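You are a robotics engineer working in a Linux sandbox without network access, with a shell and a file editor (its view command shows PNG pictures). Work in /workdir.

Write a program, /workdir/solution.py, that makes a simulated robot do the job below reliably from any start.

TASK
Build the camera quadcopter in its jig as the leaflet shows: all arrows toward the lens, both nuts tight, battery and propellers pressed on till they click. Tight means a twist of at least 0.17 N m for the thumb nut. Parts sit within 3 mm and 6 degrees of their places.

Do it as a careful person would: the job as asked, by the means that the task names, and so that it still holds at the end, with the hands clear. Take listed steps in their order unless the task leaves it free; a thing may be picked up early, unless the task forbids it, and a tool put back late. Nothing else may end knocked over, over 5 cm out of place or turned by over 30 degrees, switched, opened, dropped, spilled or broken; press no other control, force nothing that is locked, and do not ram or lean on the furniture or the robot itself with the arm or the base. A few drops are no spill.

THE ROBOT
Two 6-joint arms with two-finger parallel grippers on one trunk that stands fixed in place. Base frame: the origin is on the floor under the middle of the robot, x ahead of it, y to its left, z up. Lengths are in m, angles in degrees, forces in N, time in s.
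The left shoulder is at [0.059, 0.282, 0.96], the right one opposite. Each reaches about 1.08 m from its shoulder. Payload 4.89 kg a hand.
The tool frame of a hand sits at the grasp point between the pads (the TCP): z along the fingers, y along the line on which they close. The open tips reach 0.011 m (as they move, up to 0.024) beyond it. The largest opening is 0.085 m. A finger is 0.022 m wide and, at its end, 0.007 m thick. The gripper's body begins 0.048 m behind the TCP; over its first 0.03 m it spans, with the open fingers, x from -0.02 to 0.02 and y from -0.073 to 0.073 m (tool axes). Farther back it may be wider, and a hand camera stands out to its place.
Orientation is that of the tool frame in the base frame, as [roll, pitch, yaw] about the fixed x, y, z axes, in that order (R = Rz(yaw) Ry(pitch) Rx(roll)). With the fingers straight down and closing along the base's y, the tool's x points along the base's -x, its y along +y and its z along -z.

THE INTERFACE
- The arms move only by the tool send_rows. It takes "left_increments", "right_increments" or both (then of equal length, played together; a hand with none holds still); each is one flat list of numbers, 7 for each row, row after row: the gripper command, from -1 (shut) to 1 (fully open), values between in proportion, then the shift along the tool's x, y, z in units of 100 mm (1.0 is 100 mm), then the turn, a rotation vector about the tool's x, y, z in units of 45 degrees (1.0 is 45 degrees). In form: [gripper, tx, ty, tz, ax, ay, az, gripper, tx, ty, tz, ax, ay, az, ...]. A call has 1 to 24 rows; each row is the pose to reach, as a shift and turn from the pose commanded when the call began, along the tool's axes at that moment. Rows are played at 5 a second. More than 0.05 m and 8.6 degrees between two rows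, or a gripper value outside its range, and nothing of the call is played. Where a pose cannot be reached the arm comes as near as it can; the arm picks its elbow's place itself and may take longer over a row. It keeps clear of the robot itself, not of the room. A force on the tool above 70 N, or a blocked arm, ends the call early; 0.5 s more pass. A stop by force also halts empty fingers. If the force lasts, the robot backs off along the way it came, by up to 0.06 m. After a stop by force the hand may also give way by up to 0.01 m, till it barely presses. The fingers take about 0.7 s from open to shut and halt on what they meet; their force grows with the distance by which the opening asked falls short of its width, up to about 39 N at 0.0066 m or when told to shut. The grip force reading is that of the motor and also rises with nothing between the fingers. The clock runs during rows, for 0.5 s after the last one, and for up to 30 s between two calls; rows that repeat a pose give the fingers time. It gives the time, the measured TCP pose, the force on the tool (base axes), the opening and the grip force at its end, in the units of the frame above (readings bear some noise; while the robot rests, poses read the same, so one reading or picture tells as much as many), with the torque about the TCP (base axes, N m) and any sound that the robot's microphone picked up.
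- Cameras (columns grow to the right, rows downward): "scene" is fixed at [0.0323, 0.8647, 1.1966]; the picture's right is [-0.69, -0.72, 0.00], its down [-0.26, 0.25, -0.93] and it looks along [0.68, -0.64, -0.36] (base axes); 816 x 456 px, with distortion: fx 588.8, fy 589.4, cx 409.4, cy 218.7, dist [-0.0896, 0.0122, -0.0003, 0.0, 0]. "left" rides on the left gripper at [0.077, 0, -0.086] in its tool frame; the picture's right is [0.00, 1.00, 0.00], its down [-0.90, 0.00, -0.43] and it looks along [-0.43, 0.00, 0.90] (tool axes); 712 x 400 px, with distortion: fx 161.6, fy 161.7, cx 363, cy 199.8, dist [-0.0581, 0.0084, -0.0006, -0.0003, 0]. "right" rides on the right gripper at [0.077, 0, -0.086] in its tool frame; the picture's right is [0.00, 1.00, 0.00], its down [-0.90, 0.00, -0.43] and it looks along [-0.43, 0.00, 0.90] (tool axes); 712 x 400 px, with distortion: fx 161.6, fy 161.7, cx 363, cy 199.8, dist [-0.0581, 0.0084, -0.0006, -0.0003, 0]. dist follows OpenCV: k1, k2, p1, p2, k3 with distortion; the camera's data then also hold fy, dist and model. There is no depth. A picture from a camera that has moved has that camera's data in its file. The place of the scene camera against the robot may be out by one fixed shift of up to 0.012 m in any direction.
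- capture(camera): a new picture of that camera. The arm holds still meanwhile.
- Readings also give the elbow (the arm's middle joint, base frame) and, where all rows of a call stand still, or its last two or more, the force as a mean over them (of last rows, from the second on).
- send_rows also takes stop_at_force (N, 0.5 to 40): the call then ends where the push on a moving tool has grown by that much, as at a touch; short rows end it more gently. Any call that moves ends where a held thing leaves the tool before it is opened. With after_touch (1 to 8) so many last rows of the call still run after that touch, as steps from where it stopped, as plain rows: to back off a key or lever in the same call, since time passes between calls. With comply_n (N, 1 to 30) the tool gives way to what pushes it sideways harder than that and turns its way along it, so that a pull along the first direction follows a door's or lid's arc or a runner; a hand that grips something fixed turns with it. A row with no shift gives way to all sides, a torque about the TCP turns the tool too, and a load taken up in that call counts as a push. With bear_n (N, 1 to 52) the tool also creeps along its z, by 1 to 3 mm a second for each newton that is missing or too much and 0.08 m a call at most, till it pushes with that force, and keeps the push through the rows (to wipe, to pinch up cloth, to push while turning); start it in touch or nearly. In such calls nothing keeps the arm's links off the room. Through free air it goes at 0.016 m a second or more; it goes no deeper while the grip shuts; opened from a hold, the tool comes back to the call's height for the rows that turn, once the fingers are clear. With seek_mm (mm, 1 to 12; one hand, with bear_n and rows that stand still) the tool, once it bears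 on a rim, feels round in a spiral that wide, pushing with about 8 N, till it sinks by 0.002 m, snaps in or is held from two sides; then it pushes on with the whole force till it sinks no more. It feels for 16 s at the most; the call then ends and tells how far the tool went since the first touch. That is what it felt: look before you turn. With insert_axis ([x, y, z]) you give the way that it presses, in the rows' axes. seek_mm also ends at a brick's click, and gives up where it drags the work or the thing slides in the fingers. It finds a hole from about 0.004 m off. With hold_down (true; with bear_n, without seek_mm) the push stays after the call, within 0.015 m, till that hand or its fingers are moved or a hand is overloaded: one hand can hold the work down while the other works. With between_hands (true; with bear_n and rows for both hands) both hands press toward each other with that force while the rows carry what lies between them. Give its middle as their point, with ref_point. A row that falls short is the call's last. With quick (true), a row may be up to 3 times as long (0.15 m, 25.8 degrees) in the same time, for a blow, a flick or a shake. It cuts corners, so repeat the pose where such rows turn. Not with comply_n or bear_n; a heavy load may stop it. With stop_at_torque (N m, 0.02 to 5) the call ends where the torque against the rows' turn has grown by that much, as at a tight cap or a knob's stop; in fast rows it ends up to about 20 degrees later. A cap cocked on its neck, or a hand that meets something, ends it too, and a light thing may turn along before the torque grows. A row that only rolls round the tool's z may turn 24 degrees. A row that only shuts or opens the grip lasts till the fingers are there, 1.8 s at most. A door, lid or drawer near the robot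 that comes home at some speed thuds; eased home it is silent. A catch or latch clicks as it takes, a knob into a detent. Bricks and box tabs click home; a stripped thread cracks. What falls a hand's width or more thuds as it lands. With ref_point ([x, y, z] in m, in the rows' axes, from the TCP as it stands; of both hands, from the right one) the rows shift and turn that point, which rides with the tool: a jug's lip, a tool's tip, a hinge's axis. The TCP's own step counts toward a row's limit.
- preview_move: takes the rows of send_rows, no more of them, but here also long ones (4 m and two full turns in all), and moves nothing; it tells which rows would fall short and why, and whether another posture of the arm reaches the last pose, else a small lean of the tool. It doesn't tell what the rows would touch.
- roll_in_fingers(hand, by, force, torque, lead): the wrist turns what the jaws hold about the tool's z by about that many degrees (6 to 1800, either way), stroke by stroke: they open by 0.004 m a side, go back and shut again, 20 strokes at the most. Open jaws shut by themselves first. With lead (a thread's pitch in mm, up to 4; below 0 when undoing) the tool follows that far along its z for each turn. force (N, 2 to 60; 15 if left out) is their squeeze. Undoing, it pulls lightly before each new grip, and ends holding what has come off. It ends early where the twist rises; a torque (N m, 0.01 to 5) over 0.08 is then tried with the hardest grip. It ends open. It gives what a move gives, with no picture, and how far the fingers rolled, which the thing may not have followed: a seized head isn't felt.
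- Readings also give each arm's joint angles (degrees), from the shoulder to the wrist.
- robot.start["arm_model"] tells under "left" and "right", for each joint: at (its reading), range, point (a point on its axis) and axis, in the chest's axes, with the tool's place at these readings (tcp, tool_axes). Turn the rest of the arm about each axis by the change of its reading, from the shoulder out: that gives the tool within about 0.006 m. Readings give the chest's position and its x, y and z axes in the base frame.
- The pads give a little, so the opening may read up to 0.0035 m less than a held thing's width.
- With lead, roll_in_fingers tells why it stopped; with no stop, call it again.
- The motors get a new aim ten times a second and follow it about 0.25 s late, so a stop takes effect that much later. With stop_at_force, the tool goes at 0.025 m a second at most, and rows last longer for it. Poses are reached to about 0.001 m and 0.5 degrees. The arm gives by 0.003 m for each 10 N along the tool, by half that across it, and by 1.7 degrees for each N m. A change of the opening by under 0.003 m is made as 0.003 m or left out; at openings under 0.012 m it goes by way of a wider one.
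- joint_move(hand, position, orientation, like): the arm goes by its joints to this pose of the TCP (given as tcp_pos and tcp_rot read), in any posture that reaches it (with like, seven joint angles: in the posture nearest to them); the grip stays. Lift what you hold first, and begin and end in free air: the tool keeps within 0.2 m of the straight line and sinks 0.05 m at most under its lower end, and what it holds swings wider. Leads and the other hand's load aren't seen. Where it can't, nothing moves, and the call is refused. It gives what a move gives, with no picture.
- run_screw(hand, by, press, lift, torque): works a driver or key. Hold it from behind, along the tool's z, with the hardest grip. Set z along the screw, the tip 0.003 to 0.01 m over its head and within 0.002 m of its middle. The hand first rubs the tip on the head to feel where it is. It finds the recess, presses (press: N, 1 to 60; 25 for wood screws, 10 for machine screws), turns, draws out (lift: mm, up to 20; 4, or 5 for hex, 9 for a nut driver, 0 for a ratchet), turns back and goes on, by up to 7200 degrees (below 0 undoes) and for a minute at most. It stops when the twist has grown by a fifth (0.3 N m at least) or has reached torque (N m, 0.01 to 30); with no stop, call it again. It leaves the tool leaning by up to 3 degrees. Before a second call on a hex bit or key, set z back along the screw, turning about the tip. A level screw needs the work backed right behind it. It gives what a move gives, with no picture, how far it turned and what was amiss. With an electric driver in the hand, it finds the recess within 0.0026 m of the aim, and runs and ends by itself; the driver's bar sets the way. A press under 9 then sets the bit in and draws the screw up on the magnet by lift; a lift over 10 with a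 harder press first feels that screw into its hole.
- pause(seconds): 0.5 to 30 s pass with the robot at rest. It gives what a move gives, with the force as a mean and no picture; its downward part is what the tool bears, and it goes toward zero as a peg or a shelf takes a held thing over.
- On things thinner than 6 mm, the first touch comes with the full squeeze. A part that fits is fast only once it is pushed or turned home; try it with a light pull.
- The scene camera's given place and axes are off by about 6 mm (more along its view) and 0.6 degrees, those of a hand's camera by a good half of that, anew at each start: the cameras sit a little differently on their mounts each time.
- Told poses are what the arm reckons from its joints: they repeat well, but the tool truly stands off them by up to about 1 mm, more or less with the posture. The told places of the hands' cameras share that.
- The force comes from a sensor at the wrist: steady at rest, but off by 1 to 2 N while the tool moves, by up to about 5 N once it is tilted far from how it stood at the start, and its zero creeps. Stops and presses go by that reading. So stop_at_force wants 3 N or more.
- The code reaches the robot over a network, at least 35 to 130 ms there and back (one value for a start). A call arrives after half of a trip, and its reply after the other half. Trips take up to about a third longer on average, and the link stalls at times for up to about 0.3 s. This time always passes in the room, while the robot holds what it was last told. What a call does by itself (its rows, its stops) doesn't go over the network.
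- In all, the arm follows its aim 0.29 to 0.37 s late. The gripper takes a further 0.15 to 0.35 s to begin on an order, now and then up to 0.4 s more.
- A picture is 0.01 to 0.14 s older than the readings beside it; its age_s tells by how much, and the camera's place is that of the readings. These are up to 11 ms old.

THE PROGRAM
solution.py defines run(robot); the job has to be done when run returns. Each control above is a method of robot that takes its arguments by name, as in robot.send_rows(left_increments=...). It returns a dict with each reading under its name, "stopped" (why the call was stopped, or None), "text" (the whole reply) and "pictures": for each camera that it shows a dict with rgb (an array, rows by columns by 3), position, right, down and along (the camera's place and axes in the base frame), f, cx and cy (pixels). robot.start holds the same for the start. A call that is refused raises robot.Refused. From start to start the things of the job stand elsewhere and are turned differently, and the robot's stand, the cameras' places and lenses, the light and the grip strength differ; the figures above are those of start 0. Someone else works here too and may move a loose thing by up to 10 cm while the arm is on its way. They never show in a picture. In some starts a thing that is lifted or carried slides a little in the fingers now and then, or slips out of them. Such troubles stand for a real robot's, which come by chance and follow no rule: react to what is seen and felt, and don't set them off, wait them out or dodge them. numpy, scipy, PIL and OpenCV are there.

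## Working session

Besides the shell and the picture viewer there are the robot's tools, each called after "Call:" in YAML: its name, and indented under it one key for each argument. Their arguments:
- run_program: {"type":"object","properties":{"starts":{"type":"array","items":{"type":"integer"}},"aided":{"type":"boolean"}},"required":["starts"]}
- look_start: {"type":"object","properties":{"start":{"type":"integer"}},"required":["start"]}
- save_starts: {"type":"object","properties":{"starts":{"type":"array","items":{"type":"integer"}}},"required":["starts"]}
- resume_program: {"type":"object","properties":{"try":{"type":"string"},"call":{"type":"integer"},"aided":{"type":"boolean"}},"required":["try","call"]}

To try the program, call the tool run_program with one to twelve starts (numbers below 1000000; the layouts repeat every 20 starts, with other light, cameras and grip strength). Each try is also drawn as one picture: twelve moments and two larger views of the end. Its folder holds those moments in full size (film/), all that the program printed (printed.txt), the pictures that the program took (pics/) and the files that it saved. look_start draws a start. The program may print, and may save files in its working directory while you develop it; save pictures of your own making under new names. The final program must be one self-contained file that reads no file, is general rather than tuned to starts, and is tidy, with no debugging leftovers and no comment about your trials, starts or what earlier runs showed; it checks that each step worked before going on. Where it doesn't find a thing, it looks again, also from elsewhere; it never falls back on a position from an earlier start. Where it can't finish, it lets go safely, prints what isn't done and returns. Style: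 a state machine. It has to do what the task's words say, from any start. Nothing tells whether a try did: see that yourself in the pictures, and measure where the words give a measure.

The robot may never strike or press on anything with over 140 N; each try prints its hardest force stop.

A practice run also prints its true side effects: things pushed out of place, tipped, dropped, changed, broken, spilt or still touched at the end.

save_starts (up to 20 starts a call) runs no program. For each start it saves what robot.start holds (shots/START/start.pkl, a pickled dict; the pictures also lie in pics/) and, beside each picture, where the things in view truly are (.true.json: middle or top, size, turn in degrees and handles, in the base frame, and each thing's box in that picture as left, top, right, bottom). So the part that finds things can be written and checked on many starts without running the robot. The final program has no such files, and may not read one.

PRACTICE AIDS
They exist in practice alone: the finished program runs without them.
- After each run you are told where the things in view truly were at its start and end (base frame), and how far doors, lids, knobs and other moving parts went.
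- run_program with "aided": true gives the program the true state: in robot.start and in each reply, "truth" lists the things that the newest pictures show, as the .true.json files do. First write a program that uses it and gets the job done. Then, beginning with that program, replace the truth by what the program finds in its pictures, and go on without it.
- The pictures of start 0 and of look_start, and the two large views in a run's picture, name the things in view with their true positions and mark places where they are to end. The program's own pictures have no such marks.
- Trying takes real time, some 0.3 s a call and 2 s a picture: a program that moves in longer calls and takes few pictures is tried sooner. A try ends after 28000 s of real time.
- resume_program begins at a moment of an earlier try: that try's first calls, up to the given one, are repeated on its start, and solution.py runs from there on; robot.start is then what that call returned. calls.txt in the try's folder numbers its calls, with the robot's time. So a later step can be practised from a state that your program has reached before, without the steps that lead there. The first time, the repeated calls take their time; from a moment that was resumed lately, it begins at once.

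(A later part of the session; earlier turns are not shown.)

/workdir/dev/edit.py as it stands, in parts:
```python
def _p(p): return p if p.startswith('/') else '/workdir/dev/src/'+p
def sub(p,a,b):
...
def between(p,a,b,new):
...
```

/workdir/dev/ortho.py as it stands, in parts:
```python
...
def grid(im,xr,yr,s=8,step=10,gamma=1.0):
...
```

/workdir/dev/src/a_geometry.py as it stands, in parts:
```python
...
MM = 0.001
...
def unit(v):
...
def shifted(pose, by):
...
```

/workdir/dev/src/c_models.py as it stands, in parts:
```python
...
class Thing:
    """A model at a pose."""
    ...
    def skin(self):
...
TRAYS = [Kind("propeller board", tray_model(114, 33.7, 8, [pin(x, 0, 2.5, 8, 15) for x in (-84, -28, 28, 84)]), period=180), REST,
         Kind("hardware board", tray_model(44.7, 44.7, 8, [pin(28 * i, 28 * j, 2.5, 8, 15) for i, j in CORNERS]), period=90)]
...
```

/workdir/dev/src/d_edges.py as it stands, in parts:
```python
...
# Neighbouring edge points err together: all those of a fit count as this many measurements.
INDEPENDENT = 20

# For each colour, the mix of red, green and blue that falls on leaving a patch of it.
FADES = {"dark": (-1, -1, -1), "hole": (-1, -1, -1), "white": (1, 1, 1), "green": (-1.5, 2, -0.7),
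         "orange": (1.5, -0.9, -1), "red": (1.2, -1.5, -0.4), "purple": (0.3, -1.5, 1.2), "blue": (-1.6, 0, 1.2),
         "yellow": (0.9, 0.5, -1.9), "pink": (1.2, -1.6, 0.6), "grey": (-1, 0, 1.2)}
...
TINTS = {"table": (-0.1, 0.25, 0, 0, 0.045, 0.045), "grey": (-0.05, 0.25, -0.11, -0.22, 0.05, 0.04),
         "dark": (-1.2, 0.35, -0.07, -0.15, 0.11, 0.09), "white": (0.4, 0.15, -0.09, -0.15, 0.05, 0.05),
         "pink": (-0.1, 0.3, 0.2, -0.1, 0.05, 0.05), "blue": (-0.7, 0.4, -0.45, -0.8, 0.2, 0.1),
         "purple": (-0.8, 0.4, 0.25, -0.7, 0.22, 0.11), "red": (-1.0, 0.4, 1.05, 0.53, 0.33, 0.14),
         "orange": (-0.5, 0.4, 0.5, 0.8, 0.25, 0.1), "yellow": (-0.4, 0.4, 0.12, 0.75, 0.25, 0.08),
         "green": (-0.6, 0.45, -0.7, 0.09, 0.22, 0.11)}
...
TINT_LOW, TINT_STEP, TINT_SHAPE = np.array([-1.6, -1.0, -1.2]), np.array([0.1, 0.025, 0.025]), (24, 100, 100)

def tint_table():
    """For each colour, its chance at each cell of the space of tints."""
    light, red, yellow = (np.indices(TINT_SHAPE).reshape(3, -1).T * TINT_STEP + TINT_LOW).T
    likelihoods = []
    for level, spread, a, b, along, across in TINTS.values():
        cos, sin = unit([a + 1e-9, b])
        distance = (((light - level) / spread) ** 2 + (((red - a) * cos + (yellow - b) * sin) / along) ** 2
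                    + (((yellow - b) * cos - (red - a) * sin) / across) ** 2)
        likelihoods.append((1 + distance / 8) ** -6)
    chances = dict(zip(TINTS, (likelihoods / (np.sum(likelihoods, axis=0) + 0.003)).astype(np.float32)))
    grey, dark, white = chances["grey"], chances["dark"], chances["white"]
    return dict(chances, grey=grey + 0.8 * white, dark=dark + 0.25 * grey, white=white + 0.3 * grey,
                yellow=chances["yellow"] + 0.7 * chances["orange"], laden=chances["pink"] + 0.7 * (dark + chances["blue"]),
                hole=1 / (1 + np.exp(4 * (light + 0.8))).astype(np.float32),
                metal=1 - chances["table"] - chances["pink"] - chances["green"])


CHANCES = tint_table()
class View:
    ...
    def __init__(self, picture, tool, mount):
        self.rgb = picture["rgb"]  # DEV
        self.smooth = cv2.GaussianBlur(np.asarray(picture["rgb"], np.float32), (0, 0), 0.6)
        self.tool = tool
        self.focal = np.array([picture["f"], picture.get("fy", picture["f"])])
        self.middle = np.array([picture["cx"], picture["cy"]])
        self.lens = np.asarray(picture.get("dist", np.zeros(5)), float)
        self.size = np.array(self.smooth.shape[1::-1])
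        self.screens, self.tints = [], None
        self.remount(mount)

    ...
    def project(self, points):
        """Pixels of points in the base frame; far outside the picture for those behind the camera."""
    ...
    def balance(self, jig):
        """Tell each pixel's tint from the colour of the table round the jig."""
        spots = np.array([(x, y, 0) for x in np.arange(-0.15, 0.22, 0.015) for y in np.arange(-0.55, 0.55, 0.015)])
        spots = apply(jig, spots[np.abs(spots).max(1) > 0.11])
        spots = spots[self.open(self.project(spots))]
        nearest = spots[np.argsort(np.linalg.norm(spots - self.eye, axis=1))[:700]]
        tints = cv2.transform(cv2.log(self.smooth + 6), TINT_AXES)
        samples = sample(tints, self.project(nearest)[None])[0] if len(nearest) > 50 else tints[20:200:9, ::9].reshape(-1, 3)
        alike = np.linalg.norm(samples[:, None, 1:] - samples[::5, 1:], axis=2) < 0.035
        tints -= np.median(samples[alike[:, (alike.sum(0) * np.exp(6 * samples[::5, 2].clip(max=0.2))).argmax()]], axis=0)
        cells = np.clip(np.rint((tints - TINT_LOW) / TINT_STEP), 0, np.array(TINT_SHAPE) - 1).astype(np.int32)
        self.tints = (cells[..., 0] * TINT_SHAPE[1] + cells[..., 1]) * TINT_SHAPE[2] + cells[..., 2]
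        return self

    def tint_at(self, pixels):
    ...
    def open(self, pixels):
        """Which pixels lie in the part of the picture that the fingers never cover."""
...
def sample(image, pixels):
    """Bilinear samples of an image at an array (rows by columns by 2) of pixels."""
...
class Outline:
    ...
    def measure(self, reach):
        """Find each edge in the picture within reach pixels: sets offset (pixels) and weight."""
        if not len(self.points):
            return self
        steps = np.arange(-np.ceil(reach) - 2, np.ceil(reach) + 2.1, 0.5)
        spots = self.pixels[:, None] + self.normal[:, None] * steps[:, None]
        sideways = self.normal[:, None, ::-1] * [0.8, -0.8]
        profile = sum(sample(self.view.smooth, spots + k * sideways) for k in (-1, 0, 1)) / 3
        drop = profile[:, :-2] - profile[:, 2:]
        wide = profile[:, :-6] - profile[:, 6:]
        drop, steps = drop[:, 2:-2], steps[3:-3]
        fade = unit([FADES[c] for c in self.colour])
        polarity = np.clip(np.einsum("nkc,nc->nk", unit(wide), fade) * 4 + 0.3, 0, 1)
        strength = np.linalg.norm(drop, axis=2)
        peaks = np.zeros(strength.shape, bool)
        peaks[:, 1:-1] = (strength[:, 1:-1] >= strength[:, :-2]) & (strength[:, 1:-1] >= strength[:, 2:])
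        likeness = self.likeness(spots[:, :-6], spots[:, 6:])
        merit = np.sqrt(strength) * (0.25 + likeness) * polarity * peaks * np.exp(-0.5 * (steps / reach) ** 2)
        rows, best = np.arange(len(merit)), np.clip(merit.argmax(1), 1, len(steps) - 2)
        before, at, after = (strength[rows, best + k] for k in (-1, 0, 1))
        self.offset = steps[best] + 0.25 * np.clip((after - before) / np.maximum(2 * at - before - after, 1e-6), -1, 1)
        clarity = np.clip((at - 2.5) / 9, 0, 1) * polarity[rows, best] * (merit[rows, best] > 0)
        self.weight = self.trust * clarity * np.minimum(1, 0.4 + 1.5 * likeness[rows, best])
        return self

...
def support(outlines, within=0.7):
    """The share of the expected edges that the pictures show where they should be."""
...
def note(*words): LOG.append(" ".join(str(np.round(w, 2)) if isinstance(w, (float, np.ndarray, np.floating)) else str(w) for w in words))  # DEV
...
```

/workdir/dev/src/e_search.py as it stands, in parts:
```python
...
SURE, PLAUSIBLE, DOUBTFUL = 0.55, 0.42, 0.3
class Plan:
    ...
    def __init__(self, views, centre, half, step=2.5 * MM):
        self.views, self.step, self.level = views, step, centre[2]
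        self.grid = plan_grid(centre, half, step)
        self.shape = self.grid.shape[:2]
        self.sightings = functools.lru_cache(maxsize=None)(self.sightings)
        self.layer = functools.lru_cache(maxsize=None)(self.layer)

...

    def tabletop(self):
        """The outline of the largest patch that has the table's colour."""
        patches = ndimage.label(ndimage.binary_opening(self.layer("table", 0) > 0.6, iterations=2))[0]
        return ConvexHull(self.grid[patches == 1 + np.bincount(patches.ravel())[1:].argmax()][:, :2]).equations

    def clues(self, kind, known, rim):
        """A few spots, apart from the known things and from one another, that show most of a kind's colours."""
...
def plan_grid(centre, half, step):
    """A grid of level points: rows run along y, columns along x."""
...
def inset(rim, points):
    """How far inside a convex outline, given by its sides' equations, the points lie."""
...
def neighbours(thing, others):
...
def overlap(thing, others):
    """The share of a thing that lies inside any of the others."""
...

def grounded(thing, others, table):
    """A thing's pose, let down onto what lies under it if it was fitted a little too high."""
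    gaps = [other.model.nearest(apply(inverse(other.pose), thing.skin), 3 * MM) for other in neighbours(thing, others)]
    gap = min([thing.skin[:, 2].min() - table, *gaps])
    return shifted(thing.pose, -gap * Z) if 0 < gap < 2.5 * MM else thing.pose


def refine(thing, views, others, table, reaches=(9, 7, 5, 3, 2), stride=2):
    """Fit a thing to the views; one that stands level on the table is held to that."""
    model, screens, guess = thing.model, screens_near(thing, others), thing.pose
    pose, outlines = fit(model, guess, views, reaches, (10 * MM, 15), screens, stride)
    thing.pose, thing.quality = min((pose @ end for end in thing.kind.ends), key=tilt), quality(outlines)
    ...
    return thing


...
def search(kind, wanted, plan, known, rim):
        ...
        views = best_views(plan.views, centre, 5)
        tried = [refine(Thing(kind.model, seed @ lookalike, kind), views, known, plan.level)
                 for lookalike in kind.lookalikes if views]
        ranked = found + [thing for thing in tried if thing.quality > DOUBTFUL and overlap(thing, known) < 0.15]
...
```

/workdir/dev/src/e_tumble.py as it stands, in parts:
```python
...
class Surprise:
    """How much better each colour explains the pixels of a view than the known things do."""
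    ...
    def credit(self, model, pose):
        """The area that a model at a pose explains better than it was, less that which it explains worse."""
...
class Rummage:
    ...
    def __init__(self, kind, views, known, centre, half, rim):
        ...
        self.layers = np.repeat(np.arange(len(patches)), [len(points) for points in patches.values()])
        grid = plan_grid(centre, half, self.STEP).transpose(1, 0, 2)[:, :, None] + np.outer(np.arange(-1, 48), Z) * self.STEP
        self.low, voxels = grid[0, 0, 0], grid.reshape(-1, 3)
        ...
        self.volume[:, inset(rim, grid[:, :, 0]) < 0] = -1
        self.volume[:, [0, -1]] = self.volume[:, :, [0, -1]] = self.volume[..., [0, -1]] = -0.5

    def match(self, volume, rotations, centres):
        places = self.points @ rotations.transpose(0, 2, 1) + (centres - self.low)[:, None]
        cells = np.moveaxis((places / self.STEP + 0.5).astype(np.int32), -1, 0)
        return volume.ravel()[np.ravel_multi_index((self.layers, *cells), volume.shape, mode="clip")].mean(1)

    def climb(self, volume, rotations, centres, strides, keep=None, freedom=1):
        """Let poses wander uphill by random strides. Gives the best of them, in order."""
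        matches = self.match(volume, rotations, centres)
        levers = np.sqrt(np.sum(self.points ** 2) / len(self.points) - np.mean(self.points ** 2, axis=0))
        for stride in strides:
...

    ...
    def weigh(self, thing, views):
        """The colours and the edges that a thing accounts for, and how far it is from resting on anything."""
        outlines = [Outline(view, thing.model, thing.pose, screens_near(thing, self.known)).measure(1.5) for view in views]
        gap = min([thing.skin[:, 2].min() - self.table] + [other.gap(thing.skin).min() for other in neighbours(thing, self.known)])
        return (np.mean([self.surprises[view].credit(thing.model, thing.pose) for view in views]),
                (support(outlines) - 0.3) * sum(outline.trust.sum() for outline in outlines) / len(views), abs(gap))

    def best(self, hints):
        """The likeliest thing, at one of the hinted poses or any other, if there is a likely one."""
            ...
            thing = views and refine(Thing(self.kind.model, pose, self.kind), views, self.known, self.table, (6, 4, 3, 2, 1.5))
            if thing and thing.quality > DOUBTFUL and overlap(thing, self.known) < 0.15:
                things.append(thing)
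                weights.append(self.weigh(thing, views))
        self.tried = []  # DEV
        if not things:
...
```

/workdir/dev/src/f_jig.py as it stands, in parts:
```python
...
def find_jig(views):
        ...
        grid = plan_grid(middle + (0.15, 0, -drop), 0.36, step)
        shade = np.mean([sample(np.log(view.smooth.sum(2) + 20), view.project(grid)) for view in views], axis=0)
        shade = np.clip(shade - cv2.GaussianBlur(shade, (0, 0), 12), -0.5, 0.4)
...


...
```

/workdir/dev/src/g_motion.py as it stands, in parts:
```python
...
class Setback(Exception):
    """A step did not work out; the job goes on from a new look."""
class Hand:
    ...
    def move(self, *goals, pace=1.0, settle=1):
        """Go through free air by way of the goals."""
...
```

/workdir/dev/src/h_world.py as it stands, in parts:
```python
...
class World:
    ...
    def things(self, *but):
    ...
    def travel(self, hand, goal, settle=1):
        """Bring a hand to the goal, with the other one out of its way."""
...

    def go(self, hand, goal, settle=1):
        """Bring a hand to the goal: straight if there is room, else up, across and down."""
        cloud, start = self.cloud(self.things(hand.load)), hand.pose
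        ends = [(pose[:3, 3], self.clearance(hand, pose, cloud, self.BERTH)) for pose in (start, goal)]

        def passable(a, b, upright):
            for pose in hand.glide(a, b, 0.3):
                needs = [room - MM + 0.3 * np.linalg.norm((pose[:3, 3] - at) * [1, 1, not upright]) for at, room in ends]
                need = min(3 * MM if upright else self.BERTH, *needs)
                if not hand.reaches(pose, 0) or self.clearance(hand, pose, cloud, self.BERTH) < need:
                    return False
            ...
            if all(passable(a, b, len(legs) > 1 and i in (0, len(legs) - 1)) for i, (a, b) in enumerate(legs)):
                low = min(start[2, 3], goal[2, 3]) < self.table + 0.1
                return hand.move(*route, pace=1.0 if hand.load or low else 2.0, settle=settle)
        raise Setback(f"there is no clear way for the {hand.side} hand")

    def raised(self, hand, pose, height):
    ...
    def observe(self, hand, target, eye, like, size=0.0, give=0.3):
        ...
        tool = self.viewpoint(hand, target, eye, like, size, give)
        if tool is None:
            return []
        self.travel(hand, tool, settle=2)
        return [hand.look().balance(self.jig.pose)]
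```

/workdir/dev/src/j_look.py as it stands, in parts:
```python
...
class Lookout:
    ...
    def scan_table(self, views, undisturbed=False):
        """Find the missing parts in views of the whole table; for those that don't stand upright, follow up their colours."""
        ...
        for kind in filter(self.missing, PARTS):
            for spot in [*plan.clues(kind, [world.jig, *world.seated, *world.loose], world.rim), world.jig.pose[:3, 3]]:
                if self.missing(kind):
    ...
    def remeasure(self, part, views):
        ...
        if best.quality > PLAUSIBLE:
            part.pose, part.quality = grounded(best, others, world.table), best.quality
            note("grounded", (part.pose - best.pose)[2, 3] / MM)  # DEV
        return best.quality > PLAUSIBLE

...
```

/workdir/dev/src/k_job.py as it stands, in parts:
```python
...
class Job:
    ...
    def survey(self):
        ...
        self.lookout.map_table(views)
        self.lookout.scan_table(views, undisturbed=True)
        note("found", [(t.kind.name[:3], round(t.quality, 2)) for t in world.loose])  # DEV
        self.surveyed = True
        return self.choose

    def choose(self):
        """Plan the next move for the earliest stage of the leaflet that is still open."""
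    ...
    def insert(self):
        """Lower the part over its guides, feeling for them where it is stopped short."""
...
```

```bash
cd /workdir; cp -r dev/src dev/src_bak_1000; cat > /tmp/e.py <<'EOF'
import sys; sys.path.insert(0,'/workdir/dev')
from edit import sub, between
# memory
between('d_edges.py','def tint_table','    grey, dark, white','''def tint_table():
    """For each colour, its chance at each cell of the space of tints."""
    light, red, yellow = (np.indices(TINT_SHAPE).reshape(3, -1).T * TINT_STEP + TINT_LOW).T
    likelihoods = np.empty((len(TINTS), len(light)), np.float32)
    for row, (level, spread, a, b, along, across) in zip(likelihoods, TINTS.values()):
        cos, sin = unit([a + 1e-9, b])
        distance = (((light - level) / spread) ** 2 + (((red - a) * cos + (yellow - b) * sin) / along) ** 2
                    + (((yellow - b) * cos - (red - a) * sin) / across) ** 2)
        row[:] = (1 + distance / 8) ** -6
    likelihoods /= likelihoods.sum(0) + 0.003
    chances = dict(zip(TINTS, likelihoods))
''')
sub('d_edges.py','''        self.smooth = cv2.GaussianBlur(np.asarray(picture["rgb"], np.float32), (0, 0), 0.6)
''','''        self.smooth = cv2.GaussianBlur(np.asarray(picture["rgb"], np.uint16) * SHADES, (0, 0), 0.6)
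''')
sub('d_edges.py','''INDEPENDENT = 20
''','''INDEPENDENT = 20

# A smoothed picture is kept in whole numbers, this many to a level of the camera's.
SHADES = 256
''')
sub('d_edges.py','cv2.log(self.smooth + 6)','cv2.log(self.smooth.astype(np.float32) / SHADES + 6)')
sub('d_edges.py','sum(sample(self.view.smooth, spots + k * sideways) for k in (-1, 0, 1)) / 3','sum(sample(self.view.smooth, spots + k * sideways) / (3 * SHADES) for k in (-1, 0, 1))')
sub('f_jig.py','np.log(view.smooth.sum(2) + 20)','np.log(view.smooth.sum(2, np.float32) / SHADES + 20)')
between('e_search.py','        self.sightings = functools','    def tabletop','''        self.layers = {}

    def sightings(self, millimetres):
        """For each view: the cells it sees at this height, their tints, and how well it sees them."""
        for view in self.views:
            drop = view.eye[2] - self.level - millimetres * MM
            aside = (self.grid[..., 0] - view.eye[0]) ** 2 + (self.grid[..., 1] - view.eye[1]) ** 2
            cells = np.flatnonzero(aside < (1.7 * drop) ** 2)
            pixels = view.project(self.grid.reshape(-1, 3)[cells] + millimetres * MM * Z)
            seen = view.open(pixels)
            cells = cells[seen]
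            yield cells, view.tint_at(pixels[seen]), (1 + aside.ravel()[cells] / drop ** 2) ** -4 / drop

    def layer(self, colour, millimetres):
        if millimetres not in self.layers:
            totals, weights = np.zeros((len(CHANCES), np.prod(self.shape)), np.float32), np.full(np.prod(self.shape), 1e-3)
            for cells, tints, weight in self.sightings(millimetres):
                weights[cells] += weight
                for total, chance in zip(totals, CHANCES.values()):
                    total[cells] += np.sqrt(chance[tints].clip(0)) * weight
            self.layers[millimetres] = {name: np.square(total / weights).astype(np.float16) for name, total in zip(CHANCES, totals)}
        return self.layers[millimetres]["laden" if colour == "pink" else colour].reshape(self.shape).astype(np.float32)

''')
between('e_tumble.py','        grid = plan_grid(centre, half, self.STEP)','        self.volume[:, [0, -1]]','''        floor, heights = plan_grid(centre, half, self.STEP).transpose(1, 0, 2), np.arange(-1, 48) * self.STEP
        self.low, spots = floor[0, 0] + heights[0] * Z, floor.reshape(-1, 3)
        box = floor[0, 0], floor[-1, -1] + heights[-1] * Z
        self.surprises = {view: Surprise(view, patches, known, box) for view in views}
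        total = np.zeros((len(patches), len(spots), len(heights)), np.float32)
        weights = np.full(total.shape[1:], 0.3, np.float32)
        for view, surprise in self.surprises.items():
            slant = np.linalg.norm((spots - view.eye)[:, :2], axis=1) / (view.eye[2] - self.table)
            near = np.flatnonzero(slant < 1.4)
            weight = (1 + slant[near] ** 2) ** -2
            weights[near] += 0.4 * weight[:, None]
            for k, height in enumerate(heights):
                rows, cells = surprise.seen(spots[near] + height * Z)
                total[:, near[rows], k] += weight[rows] * [gains[cells] for gains in surprise.gains.values()]
                weights[near[rows], k] += 0.6 * weight[rows]
        total /= weights
        self.volume = total.reshape(len(patches), *floor.shape[:2], len(heights))
        self.volume[:, inset(rim, floor) < 0] = -1
''')
between('e_tumble.py','    def match(','    def climb','''    def match(self, volume, rotations, centres):
        matches = np.empty(len(centres))
        for rows in (slice(start, start + 1000) for start in range(0, len(centres), 1000)):
            places = self.points @ rotations[rows].transpose(0, 2, 1) + (centres[rows] - self.low)[:, None]
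            cells = np.moveaxis((places / self.STEP + 0.5).astype(np.int32), -1, 0)
            matches[rows] = volume.ravel()[np.ravel_multi_index((self.layers, *cells), volume.shape, mode="clip")].mean(1)
        return matches

''')
# grounding
between('e_search.py','def grounded(','def refine(','''def hover(thing, others, table):
    """How far a thing is from resting on the table or on any of the others; below zero if it is sunk into them."""
    return min([thing.skin[:, 2].min() - table] + [other.gap(thing.skin).min() for other in neighbours(thing, others)])


def grounded(thing, others, table):
    """The thing, set onto what lies under it if it was fitted a little too high or too low."""
    gap = hover(thing, others, table)
    if abs(gap) < 3 * MM and thing.pose[2, 3] != table:
        thing.pose = shifted(thing.pose, -gap * Z)
    return thing


''')
sub('e_search.py','''        tried = [refine(Thing(kind.model, seed @ lookalike, kind), views, known, plan.level)
''','''        tried = [grounded(refine(Thing(kind.model, seed @ lookalike, kind), views, known, plan.level), known, plan.level)
''')
sub('e_search.py','''    if abs(gap) < 3 * MM and thing.pose[2, 3] != table:''','''    if abs(gap) < 3 * MM and abs(thing.skin[:, 2].min() - table) > 0.1 * MM:''')
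sub('j_look.py','''            part.pose, part.quality = grounded(best, others, world.table), best.quality
            note("grounded", (part.pose - best.pose)[2, 3] / MM)  # DEV
''','''            note("grounded", hover(best, others, world.table) / MM)  # DEV
            part.pose, part.quality = grounded(best, others, world.table).pose, best.quality
''')
sub('e_tumble.py','''        gap = min([thing.skin[:, 2].min() - self.table] + [other.gap(thing.skin).min() for other in neighbours(thing, self.known)])
        return (np.mean([self.surprises[view].credit(thing.model, thing.pose) for view in views]),
                (support(outlines) - 0.3) * sum(outline.trust.sum() for outline in outlines) / len(views), abs(gap))
''','''        return (np.mean([self.surprises[view].credit(thing.model, thing.pose) for view in views]),
                (support(outlines) - 0.3) * sum(outline.trust.sum() for outline in outlines) / len(views),
                abs(hover(thing, self.known, self.table)))
''')
sub('e_tumble.py','''            if thing and thing.quality > DOUBTFUL and overlap(thing, self.known) < 0.15:
                things.append(thing)
                weights.append(self.weigh(thing, views))
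''','''            weight = thing and thing.quality > DOUBTFUL and self.weigh(thing, views)
            if weight and overlap(grounded(thing, self.known, self.table), self.known) < 0.15:
                things.append(thing)
                weights.append(weight)
''')
# clues, observe
sub('j_look.py','plan.clues(kind, [world.jig, *world.seated, *world.loose], world.rim)','plan.clues(kind, [thing for thing in world.things() if thing.kind not in TRAYS], world.rim)')
sub('h_world.py','''        if tool is None:
            return []
        self.travel(hand, tool, settle=2)
''','''        if tool is None or not self.route(hand, tool):
            return []
        self.travel(hand, tool, settle=2)
''')
sub('h_world.py','''    def go(self, hand, goal, settle=1):
        """Bring a hand to the goal: straight if there is room, else up, across and down."""
''','''    def go(self, hand, goal, settle=1):
        route = self.route(hand, goal)
        if not route:
            raise Setback(f"there is no clear way for the {hand.side} hand")
        low = min(hand.pose[2, 3], goal[2, 3]) < self.table + 0.1
        hand.move(*route, pace=1.0 if hand.load or low else 2.0, settle=settle)

    def route(self, hand, goal):
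        """Poses that lead a hand to the goal: straight if there is room, else up, across and down."""
''')
sub('h_world.py','''                low = min(start[2, 3], goal[2, 3]) < self.table + 0.1
                return hand.move(*route, pace=1.0 if hand.load or low else 2.0, settle=settle)
        raise Setback(f"there is no clear way for the {hand.side} hand")
''','''                return route
        return None
''')
sub('k_job.py','''        self.lookout.scan_table(views, undisturbed=True)
        note("found", [(t.kind.name[:3], round(t.quality, 2)) for t in world.loose])  # DEV
        self.surveyed = True
''','''        self.surveyed = True
        self.lookout.scan_table(views, undisturbed=True)
        note("found", [(t.kind.name[:3], round(t.quality, 2)) for t in world.loose])  # DEV
''')
EOF
python /tmp/e.py; python /tmp/mem.py; cat dev/t_rum_all.py | head -40
```

```text
libs anon 36 hwm 77
models anon 66 hwm 113
views anon 161 hwm 210
map anon 158 hwm 218
scan anon 162 hwm 233
18 8.675682067871094
freed anon 162 hwm 233
find anon 162 hwm 233
rummage anon 188 hwm 268
pinches anon 191 hwm 268
plan anon 211 hwm 268
turn anon 211 hwm 268
from t_rum import *
import re
for run in sys.argv[1:]:
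    R=load(run); cks=sorted(int(re.findall(r'ck(\d+)',f)[0]) for f in glob.glob(f'/workdir/runs/{run}*/ck*.pkl'))
    S=[state(run,n) for n in cks]; k=0; txt=run
    for tag,g in itertools.groupby(range(len(R)),lambda i:tuple(R[i]['tag'])):
        g=list(g)[:3]
        if tag[0] not in('verify','inspect'): continue
        kind=KINDS[tag[1]]; V=views(R,g,S[0][1].pose); eye=np.mean([v.eye for v in V],0)
        if tag[0]=='verify':
            st=next((s for s in S if len(s[3])==k+1),None)
            if not st or st[3][-1].kind is not kind: continue
            k+=1; part=st[3][-1]
        else:
            c=[(np.linalg.norm((t.centre-eye)[:2]),i,j) for i,s in enumerate(S) if len(s[3])==k for j,t in enumerate(s[4]) if t.kind is kind]
            if not c: continue
            _,i,j=min(c); st=S[i]; part=st[4][j]
        ck,jig,fx,se,lo=st; known=[t for t in [jig]+fx+se+lo if t is not part]
        r=Rummage(kind,V,known,np.r_[part.centre[:2],jig.pose[2,3]],part.model.radius+.03,ck['rim']); b=r.best(up=-Z if kind is not SLEEVE else Z)
        if not b: txt+=f' | {g[0]}{tag[0][0]}:{kind.name[:6]} NONE'; continue
        def ang(t): return angle_between(t.pose[:3,2],part.pose[:3,2]) if not kind.period else min(np.degrees(np.linalg.norm(difference(t.pose@w,part.pose)[3:])) for w in kind.twins)
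        ok=lambda t: ang(t)<20 and np.linalg.norm(t.centre-part.centre)<.006
        good=max([m for m,c,t in r.tried if ok(t)],default=0); bad=max([m for m,c,t in r.tried if not ok(t)],default=0)
        if good-bad<.15: txt+=f' | {g[0]}{tag[0][0]}:{kind.name[:8]} {good:.2f}/{bad:.2f} a{ang(next(t for m,c,t in r.tried if not ok(t))):.0f}'
        else: txt+='.'
    print(txt,flush=True)
```

```bash
cd /workdir; ls dev dev/src; wc -l dev/src/*; cat conf.json
```

```text
dev:
batt.py
build.py
calib0.py
colours.pkl
common.py
conf.json
detect.py
edit.py
exp
fake.py
found
jigs.pkl
jigs.py
labels.py
m_jig.py
m_jig2.py
m_jig3.py
m_parts.py
m_pins.py
mounts003.pkl
ortho.py
shape.py
shown.py
src
src_bak_0600
src_bak_1000
sum.py
t_cal.py
t_draw.py
t_fit.py
t_fuzz.py
t_plan.py
t_rum.py
t_rum_all.py
t_rum_one.py
t_survey.py
t_turn.py
util.py
xarm.py

dev/src:
a_geometry.py
b_solids.py
c_hand_shape.py
c_models.py
d_edges.py
e_search.py
e_tumble.py
f_jig.py
g_motion.py
h_world.py
i_plan.py
j_look.py
k_job.py
    85 dev/src/a_geometry.py
   221 dev/src/b_solids.py
    35 dev/src/c_hand_shape.py
   165 dev/src/c_models.py
   258 dev/src/d_edges.py
   203 dev/src/e_search.py
   161 dev/src/e_tumble.py
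    67 dev/src/f_jig.py
   181 dev/src/g_motion.py
   141 dev/src/h_world.py
   372 dev/src/i_plan.py
   283 dev/src/j_look.py
   322 dev/src/k_job.py
  2494 totalcat: conf.json: No such file or directory
```

```bash
cd /workdir; cat dev/build.py; cat dev/exp/harness.py; cat dev/sum.py; ls | head -80
```

```text
"""build.py [--final] [extra.py ...]: join dev/src into solution.py (DEV lines are kept unless --final, DEV imports never)"""
import sys,glob,re,os
final='--final' in sys.argv
extra=[a for a in sys.argv[1:] if not a.startswith('--')]
upto=[a[7:] for a in sys.argv if a.startswith('--upto=')]
files=sorted(glob.glob('/workdir/dev/src/*.py'))
if upto: files=[f for f in files if os.path.basename(f)[0]<=upto[0]]
out=[]
for f in files+extra:
    lines=[l for l in open(f).read().split('\n') if not (l.endswith('# DEV') and (final or re.match(r'from [a-z]_\w+ import',l)))]
    out.append('\n'.join(lines).strip('\n'))
text='\n\n\n'.join(out)+'\n'
text=re.sub(r'\n{4,}','\n\n\n',text)
text=text.replace('CONF = {}  # CONF','CONF = '+open('/workdir/dev/conf.json').read().strip())
compile(text,'solution.py','exec')
open('/workdir/solution.py','w').write(text)
print(len(text.split('\n')),'lines')
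import pickle, time, os, json, traceback, re
CONF = {}  # CONF
KINDS = {k.name: k for k in TRAYS + PARTS}
class Done(BaseException): pass
class Counting:
    def __init__(s, robot): s.r = robot; s.start = robot.start; s.Refused = robot.Refused
    def __getattr__(s, name):
        def call(**kw):
            CALLS[0] += 1
            out = getattr(s.r, name)(**kw)
            if name != 'capture' and (out.get('stopped') or name != 'send_rows' or 'bear_n' in kw or re.search('sound|heard', out['text'], re.I)):
                note('   >', CALLS[0], name, {k: v for k, v in kw.items() if 'incr' not in k and 'axis' not in k}, brief(out))
            return out
        return call
def brief(out):
    return ' | '.join(l for l in out['text'].split('\n') if not re.match(r'(left|right|chest|time)[_ :]', l)).replace('the force on the tool changed by as much as was asked', 'F').replace("; the commanded pose now lies on the row's line, as far along as the tool got", '')[:420]
def sound(hand): return ''
def checkpoint(job):
    w = job.world; n = sum(bool(s.part) for s in job.steps)
    pack = lambda L: [(t.kind.name if t.kind else 'leaflet', t.pose, t.quality) for t in L]
    if job.planner.seen: return
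    pickle.dump(dict(start={k: job.robot.start[k] for k in ('arm_model', 'chest position')}, call=CALLS[0], jig=w.jig.pose, rim=w.rim, fixtures=pack(w.fixtures), seated=pack(w.seated), loose=pack(w.loose),
                     hands=[(h.mount, h.bias, h.opening) for h in w.hands], steps=[w.seated.index(s.part) if s.part else None for s in job.steps]), open(f'ck{CALLS[0]}.pkl', 'wb'))
    note('CHECKPOINT', CALLS[0], 'seated', n)
    if n >= CONF.get('stop', 99): raise Done
def restore(job, ck):
    w = job.world
    unpack = lambda L: [Thing(KINDS[n].model if n in KINDS else LEAFLET, T, KINDS.get(n)) for n, T, q in L]
    w.jig, w.rim, w.fixtures, w.seated, w.loose = Thing(JIG, ck['jig']), ck['rim'], unpack(ck['fixtures']), unpack(ck['seated']), unpack(ck['loose'])
    for h, v in zip(w.hands, ck['hands']): h.mount, h.bias, h.opening = v
    for s, i in zip(job.steps, ck['steps']): s.part = None if i is None else w.seated[i]
    for h in w.hands: h.read(job.robot.start)
    CALLS[0] = ck['call']
def run(robot):
    t0 = time.time(); robot = Counting(robot); ck = None
    if robot.start['time'] > 0:
        ck = pickle.load(open(CONF['resume'], 'rb'))
        robot.start = {**ck['start'], **robot.start}
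        if 'left_tcp_pos' not in robot.start: robot.start = {**robot.start, **robot.pause(seconds=0.5)}; ck['call'] += 1
    job = Job(robot)
    try:
        if ck: restore(job, ck)
        if ck: job.surveyed = True
        if 'pre' in globals(): pre(job)
        job.run(job.choose if ck else job.survey)
    except Done: pass
    except Exception: note(traceback.format_exc()); print(traceback.format_exc()[-500:])
    open('log.txt', 'w').write('\n'.join(LOG) + '\n')
    pickle.dump(RECORD, open('log.pkl', 'wb')); pickle.dump(SHOWN, open('shown.pkl', 'wb'))
    print('real', round(time.time() - t0), 'cpu', round(time.process_time()), 'seated', len(job.world.seated))
"""sum.py RUN...: the unusual lines of each log"""
import sys,glob,re,numpy as np
def nums(l): return [float(x) for x in re.findall(r'-?\d+\.?\d*(?:e[-+]?\d+)?',l)]
for pat in [a for a in sys.argv[1:] if a[0]!='-']:
  for d in sorted(glob.glob(f'/workdir/runs/{pat}*')):
    try: L=open(d+'/log.txt').read().split('\n')
    except Exception: print(d,'no log'); continue
    out=[]; part=''; call=0; t=0
    for i,l in enumerate(L):
        w=l.split(' ')[0]
        if w=='==': t,call=nums(l)[0],int(nums(l)[1]); st=l.split()[1]
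        if w=='choose': part=' '.join(l.split()[1:3])[:9]
        tag=f'{call}:{part}:'
        if w=='==' and st=='take' and 'relay' in L[i-1]: out.append(tag+'relay')
        if w=='SETBACK' or 'Traceback' in l or 'Error' in l: out.append(tag+'!!'+l[8:].replace('the ','').replace('did not get where it was sent','NOTTHERE')[:70] if w=='SETBACK' else l)
        if w=='examined': out.append(tag+l[:60])
        if w=='choose' and max(nums(l.split('tilts')[1])[:2])>12: out.append(tag+'tilts'+l.split('tilts')[1])
        if w=='==' and st in('search','press'): out.append(tag+st.upper())
        if w=='found':
            n=len(re.findall(r'\(',l)); q=min(nums(l) or [0])
            if n!=18 or q<.45: out.append(f'found {n} minq {q}')
        if w=='sought': out.append(tag+'seek%+.0f>%+.0f(%.1f)'%(nums([x for x in L[:i] if x.startswith('felt')][-1])[2],nums(l)[2],np.hypot(*nums(l)[:2])))
        if w=='first': out.append(tag+'first%+.1f>%+.1f'%(nums(l)[2],nums(next(x for x in L[i:] if x.startswith(('felt','SETB'))))[2]))
        if w=='==' and st=='regrip': out.append(tag+'REGRIP')
        if w=='remeasure':
            q=max(nums(l.split('[')[1])); o=nums(l.split('[')[2])
            if q<.5 or np.linalg.norm(o[:3])>5: out.append(tag+f'remeas {l.split()[1]} q{q} d{np.linalg.norm(o[:3]):.0f}')
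        if w=='slide' and nums(l.split('px')[1])[0]>.7: out.append(tag+'slide'+l[5:].split('px')[0]+'px%.1f'%nums(l.split('px')[1])[0])
        if w=='verify':
            o=nums(l)
            if np.hypot(*o[:2])>1.8 or abs(o[2])>2 or np.abs(o[3:6]).max()>4 or o[6]<.33: out.append(tag+'verify'+str(np.round(o[:6],1).tolist()+o[6:]))
        if w=='hold' and nums(l)[-1]<.35: out.append(tag+'holdq%.2f'%nums(l)[-1])
        if 'thud' in l or 'crack' in l: out.append(tag+'THUD')
    print(d.split('/')[-1],f't={t:.0f} calls={call}',' | '.join(out))
dev
pics
runs
shots
solution.py
start0
```

```bash
cd /workdir; cat dev/conf.json; ls runs | tail -30; timeout 560 python dev/t_survey.py 019_start120 019_start122 020_start131 020_start136 2>&1 | tail -12
```

```text
{"stop":99}
015_start86
015_start87
015_start91
015_start95
016_start105
016_start109
016_start114
016_start118
017_start114
018_start105
019_start120
019_start121
019_start122
019_start123
019_start124
019_start128
019_start130
019_start132
020_start125
020_start126
020_start127
020_start129
020_start131
020_start133
020_start134
020_start136
020_start137
020_start138
020_start139
020_start140
019_start120 28 18 maxerr 0.9 minq 0.55 10s
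019_start122 28 18 maxerr 0.9 minq 0.47 19s
  look_round [ 765. -164.  739.] ['spacer sleeve']
  look_round [ 705. -504.  739.] ['spacer sleeve']
  look_round [775.  68. 739.] ['spacer sleeve']
  look_round [645. 283. 739.] ['spacer sleeve']
  look_round [780. -49. 739.] ['spacer sleeve']
020_start131 28 17 maxerr 2.0 minq 0.61 10s
020_start136 28 18 maxerr 0.4 minq 0.58 9s
```

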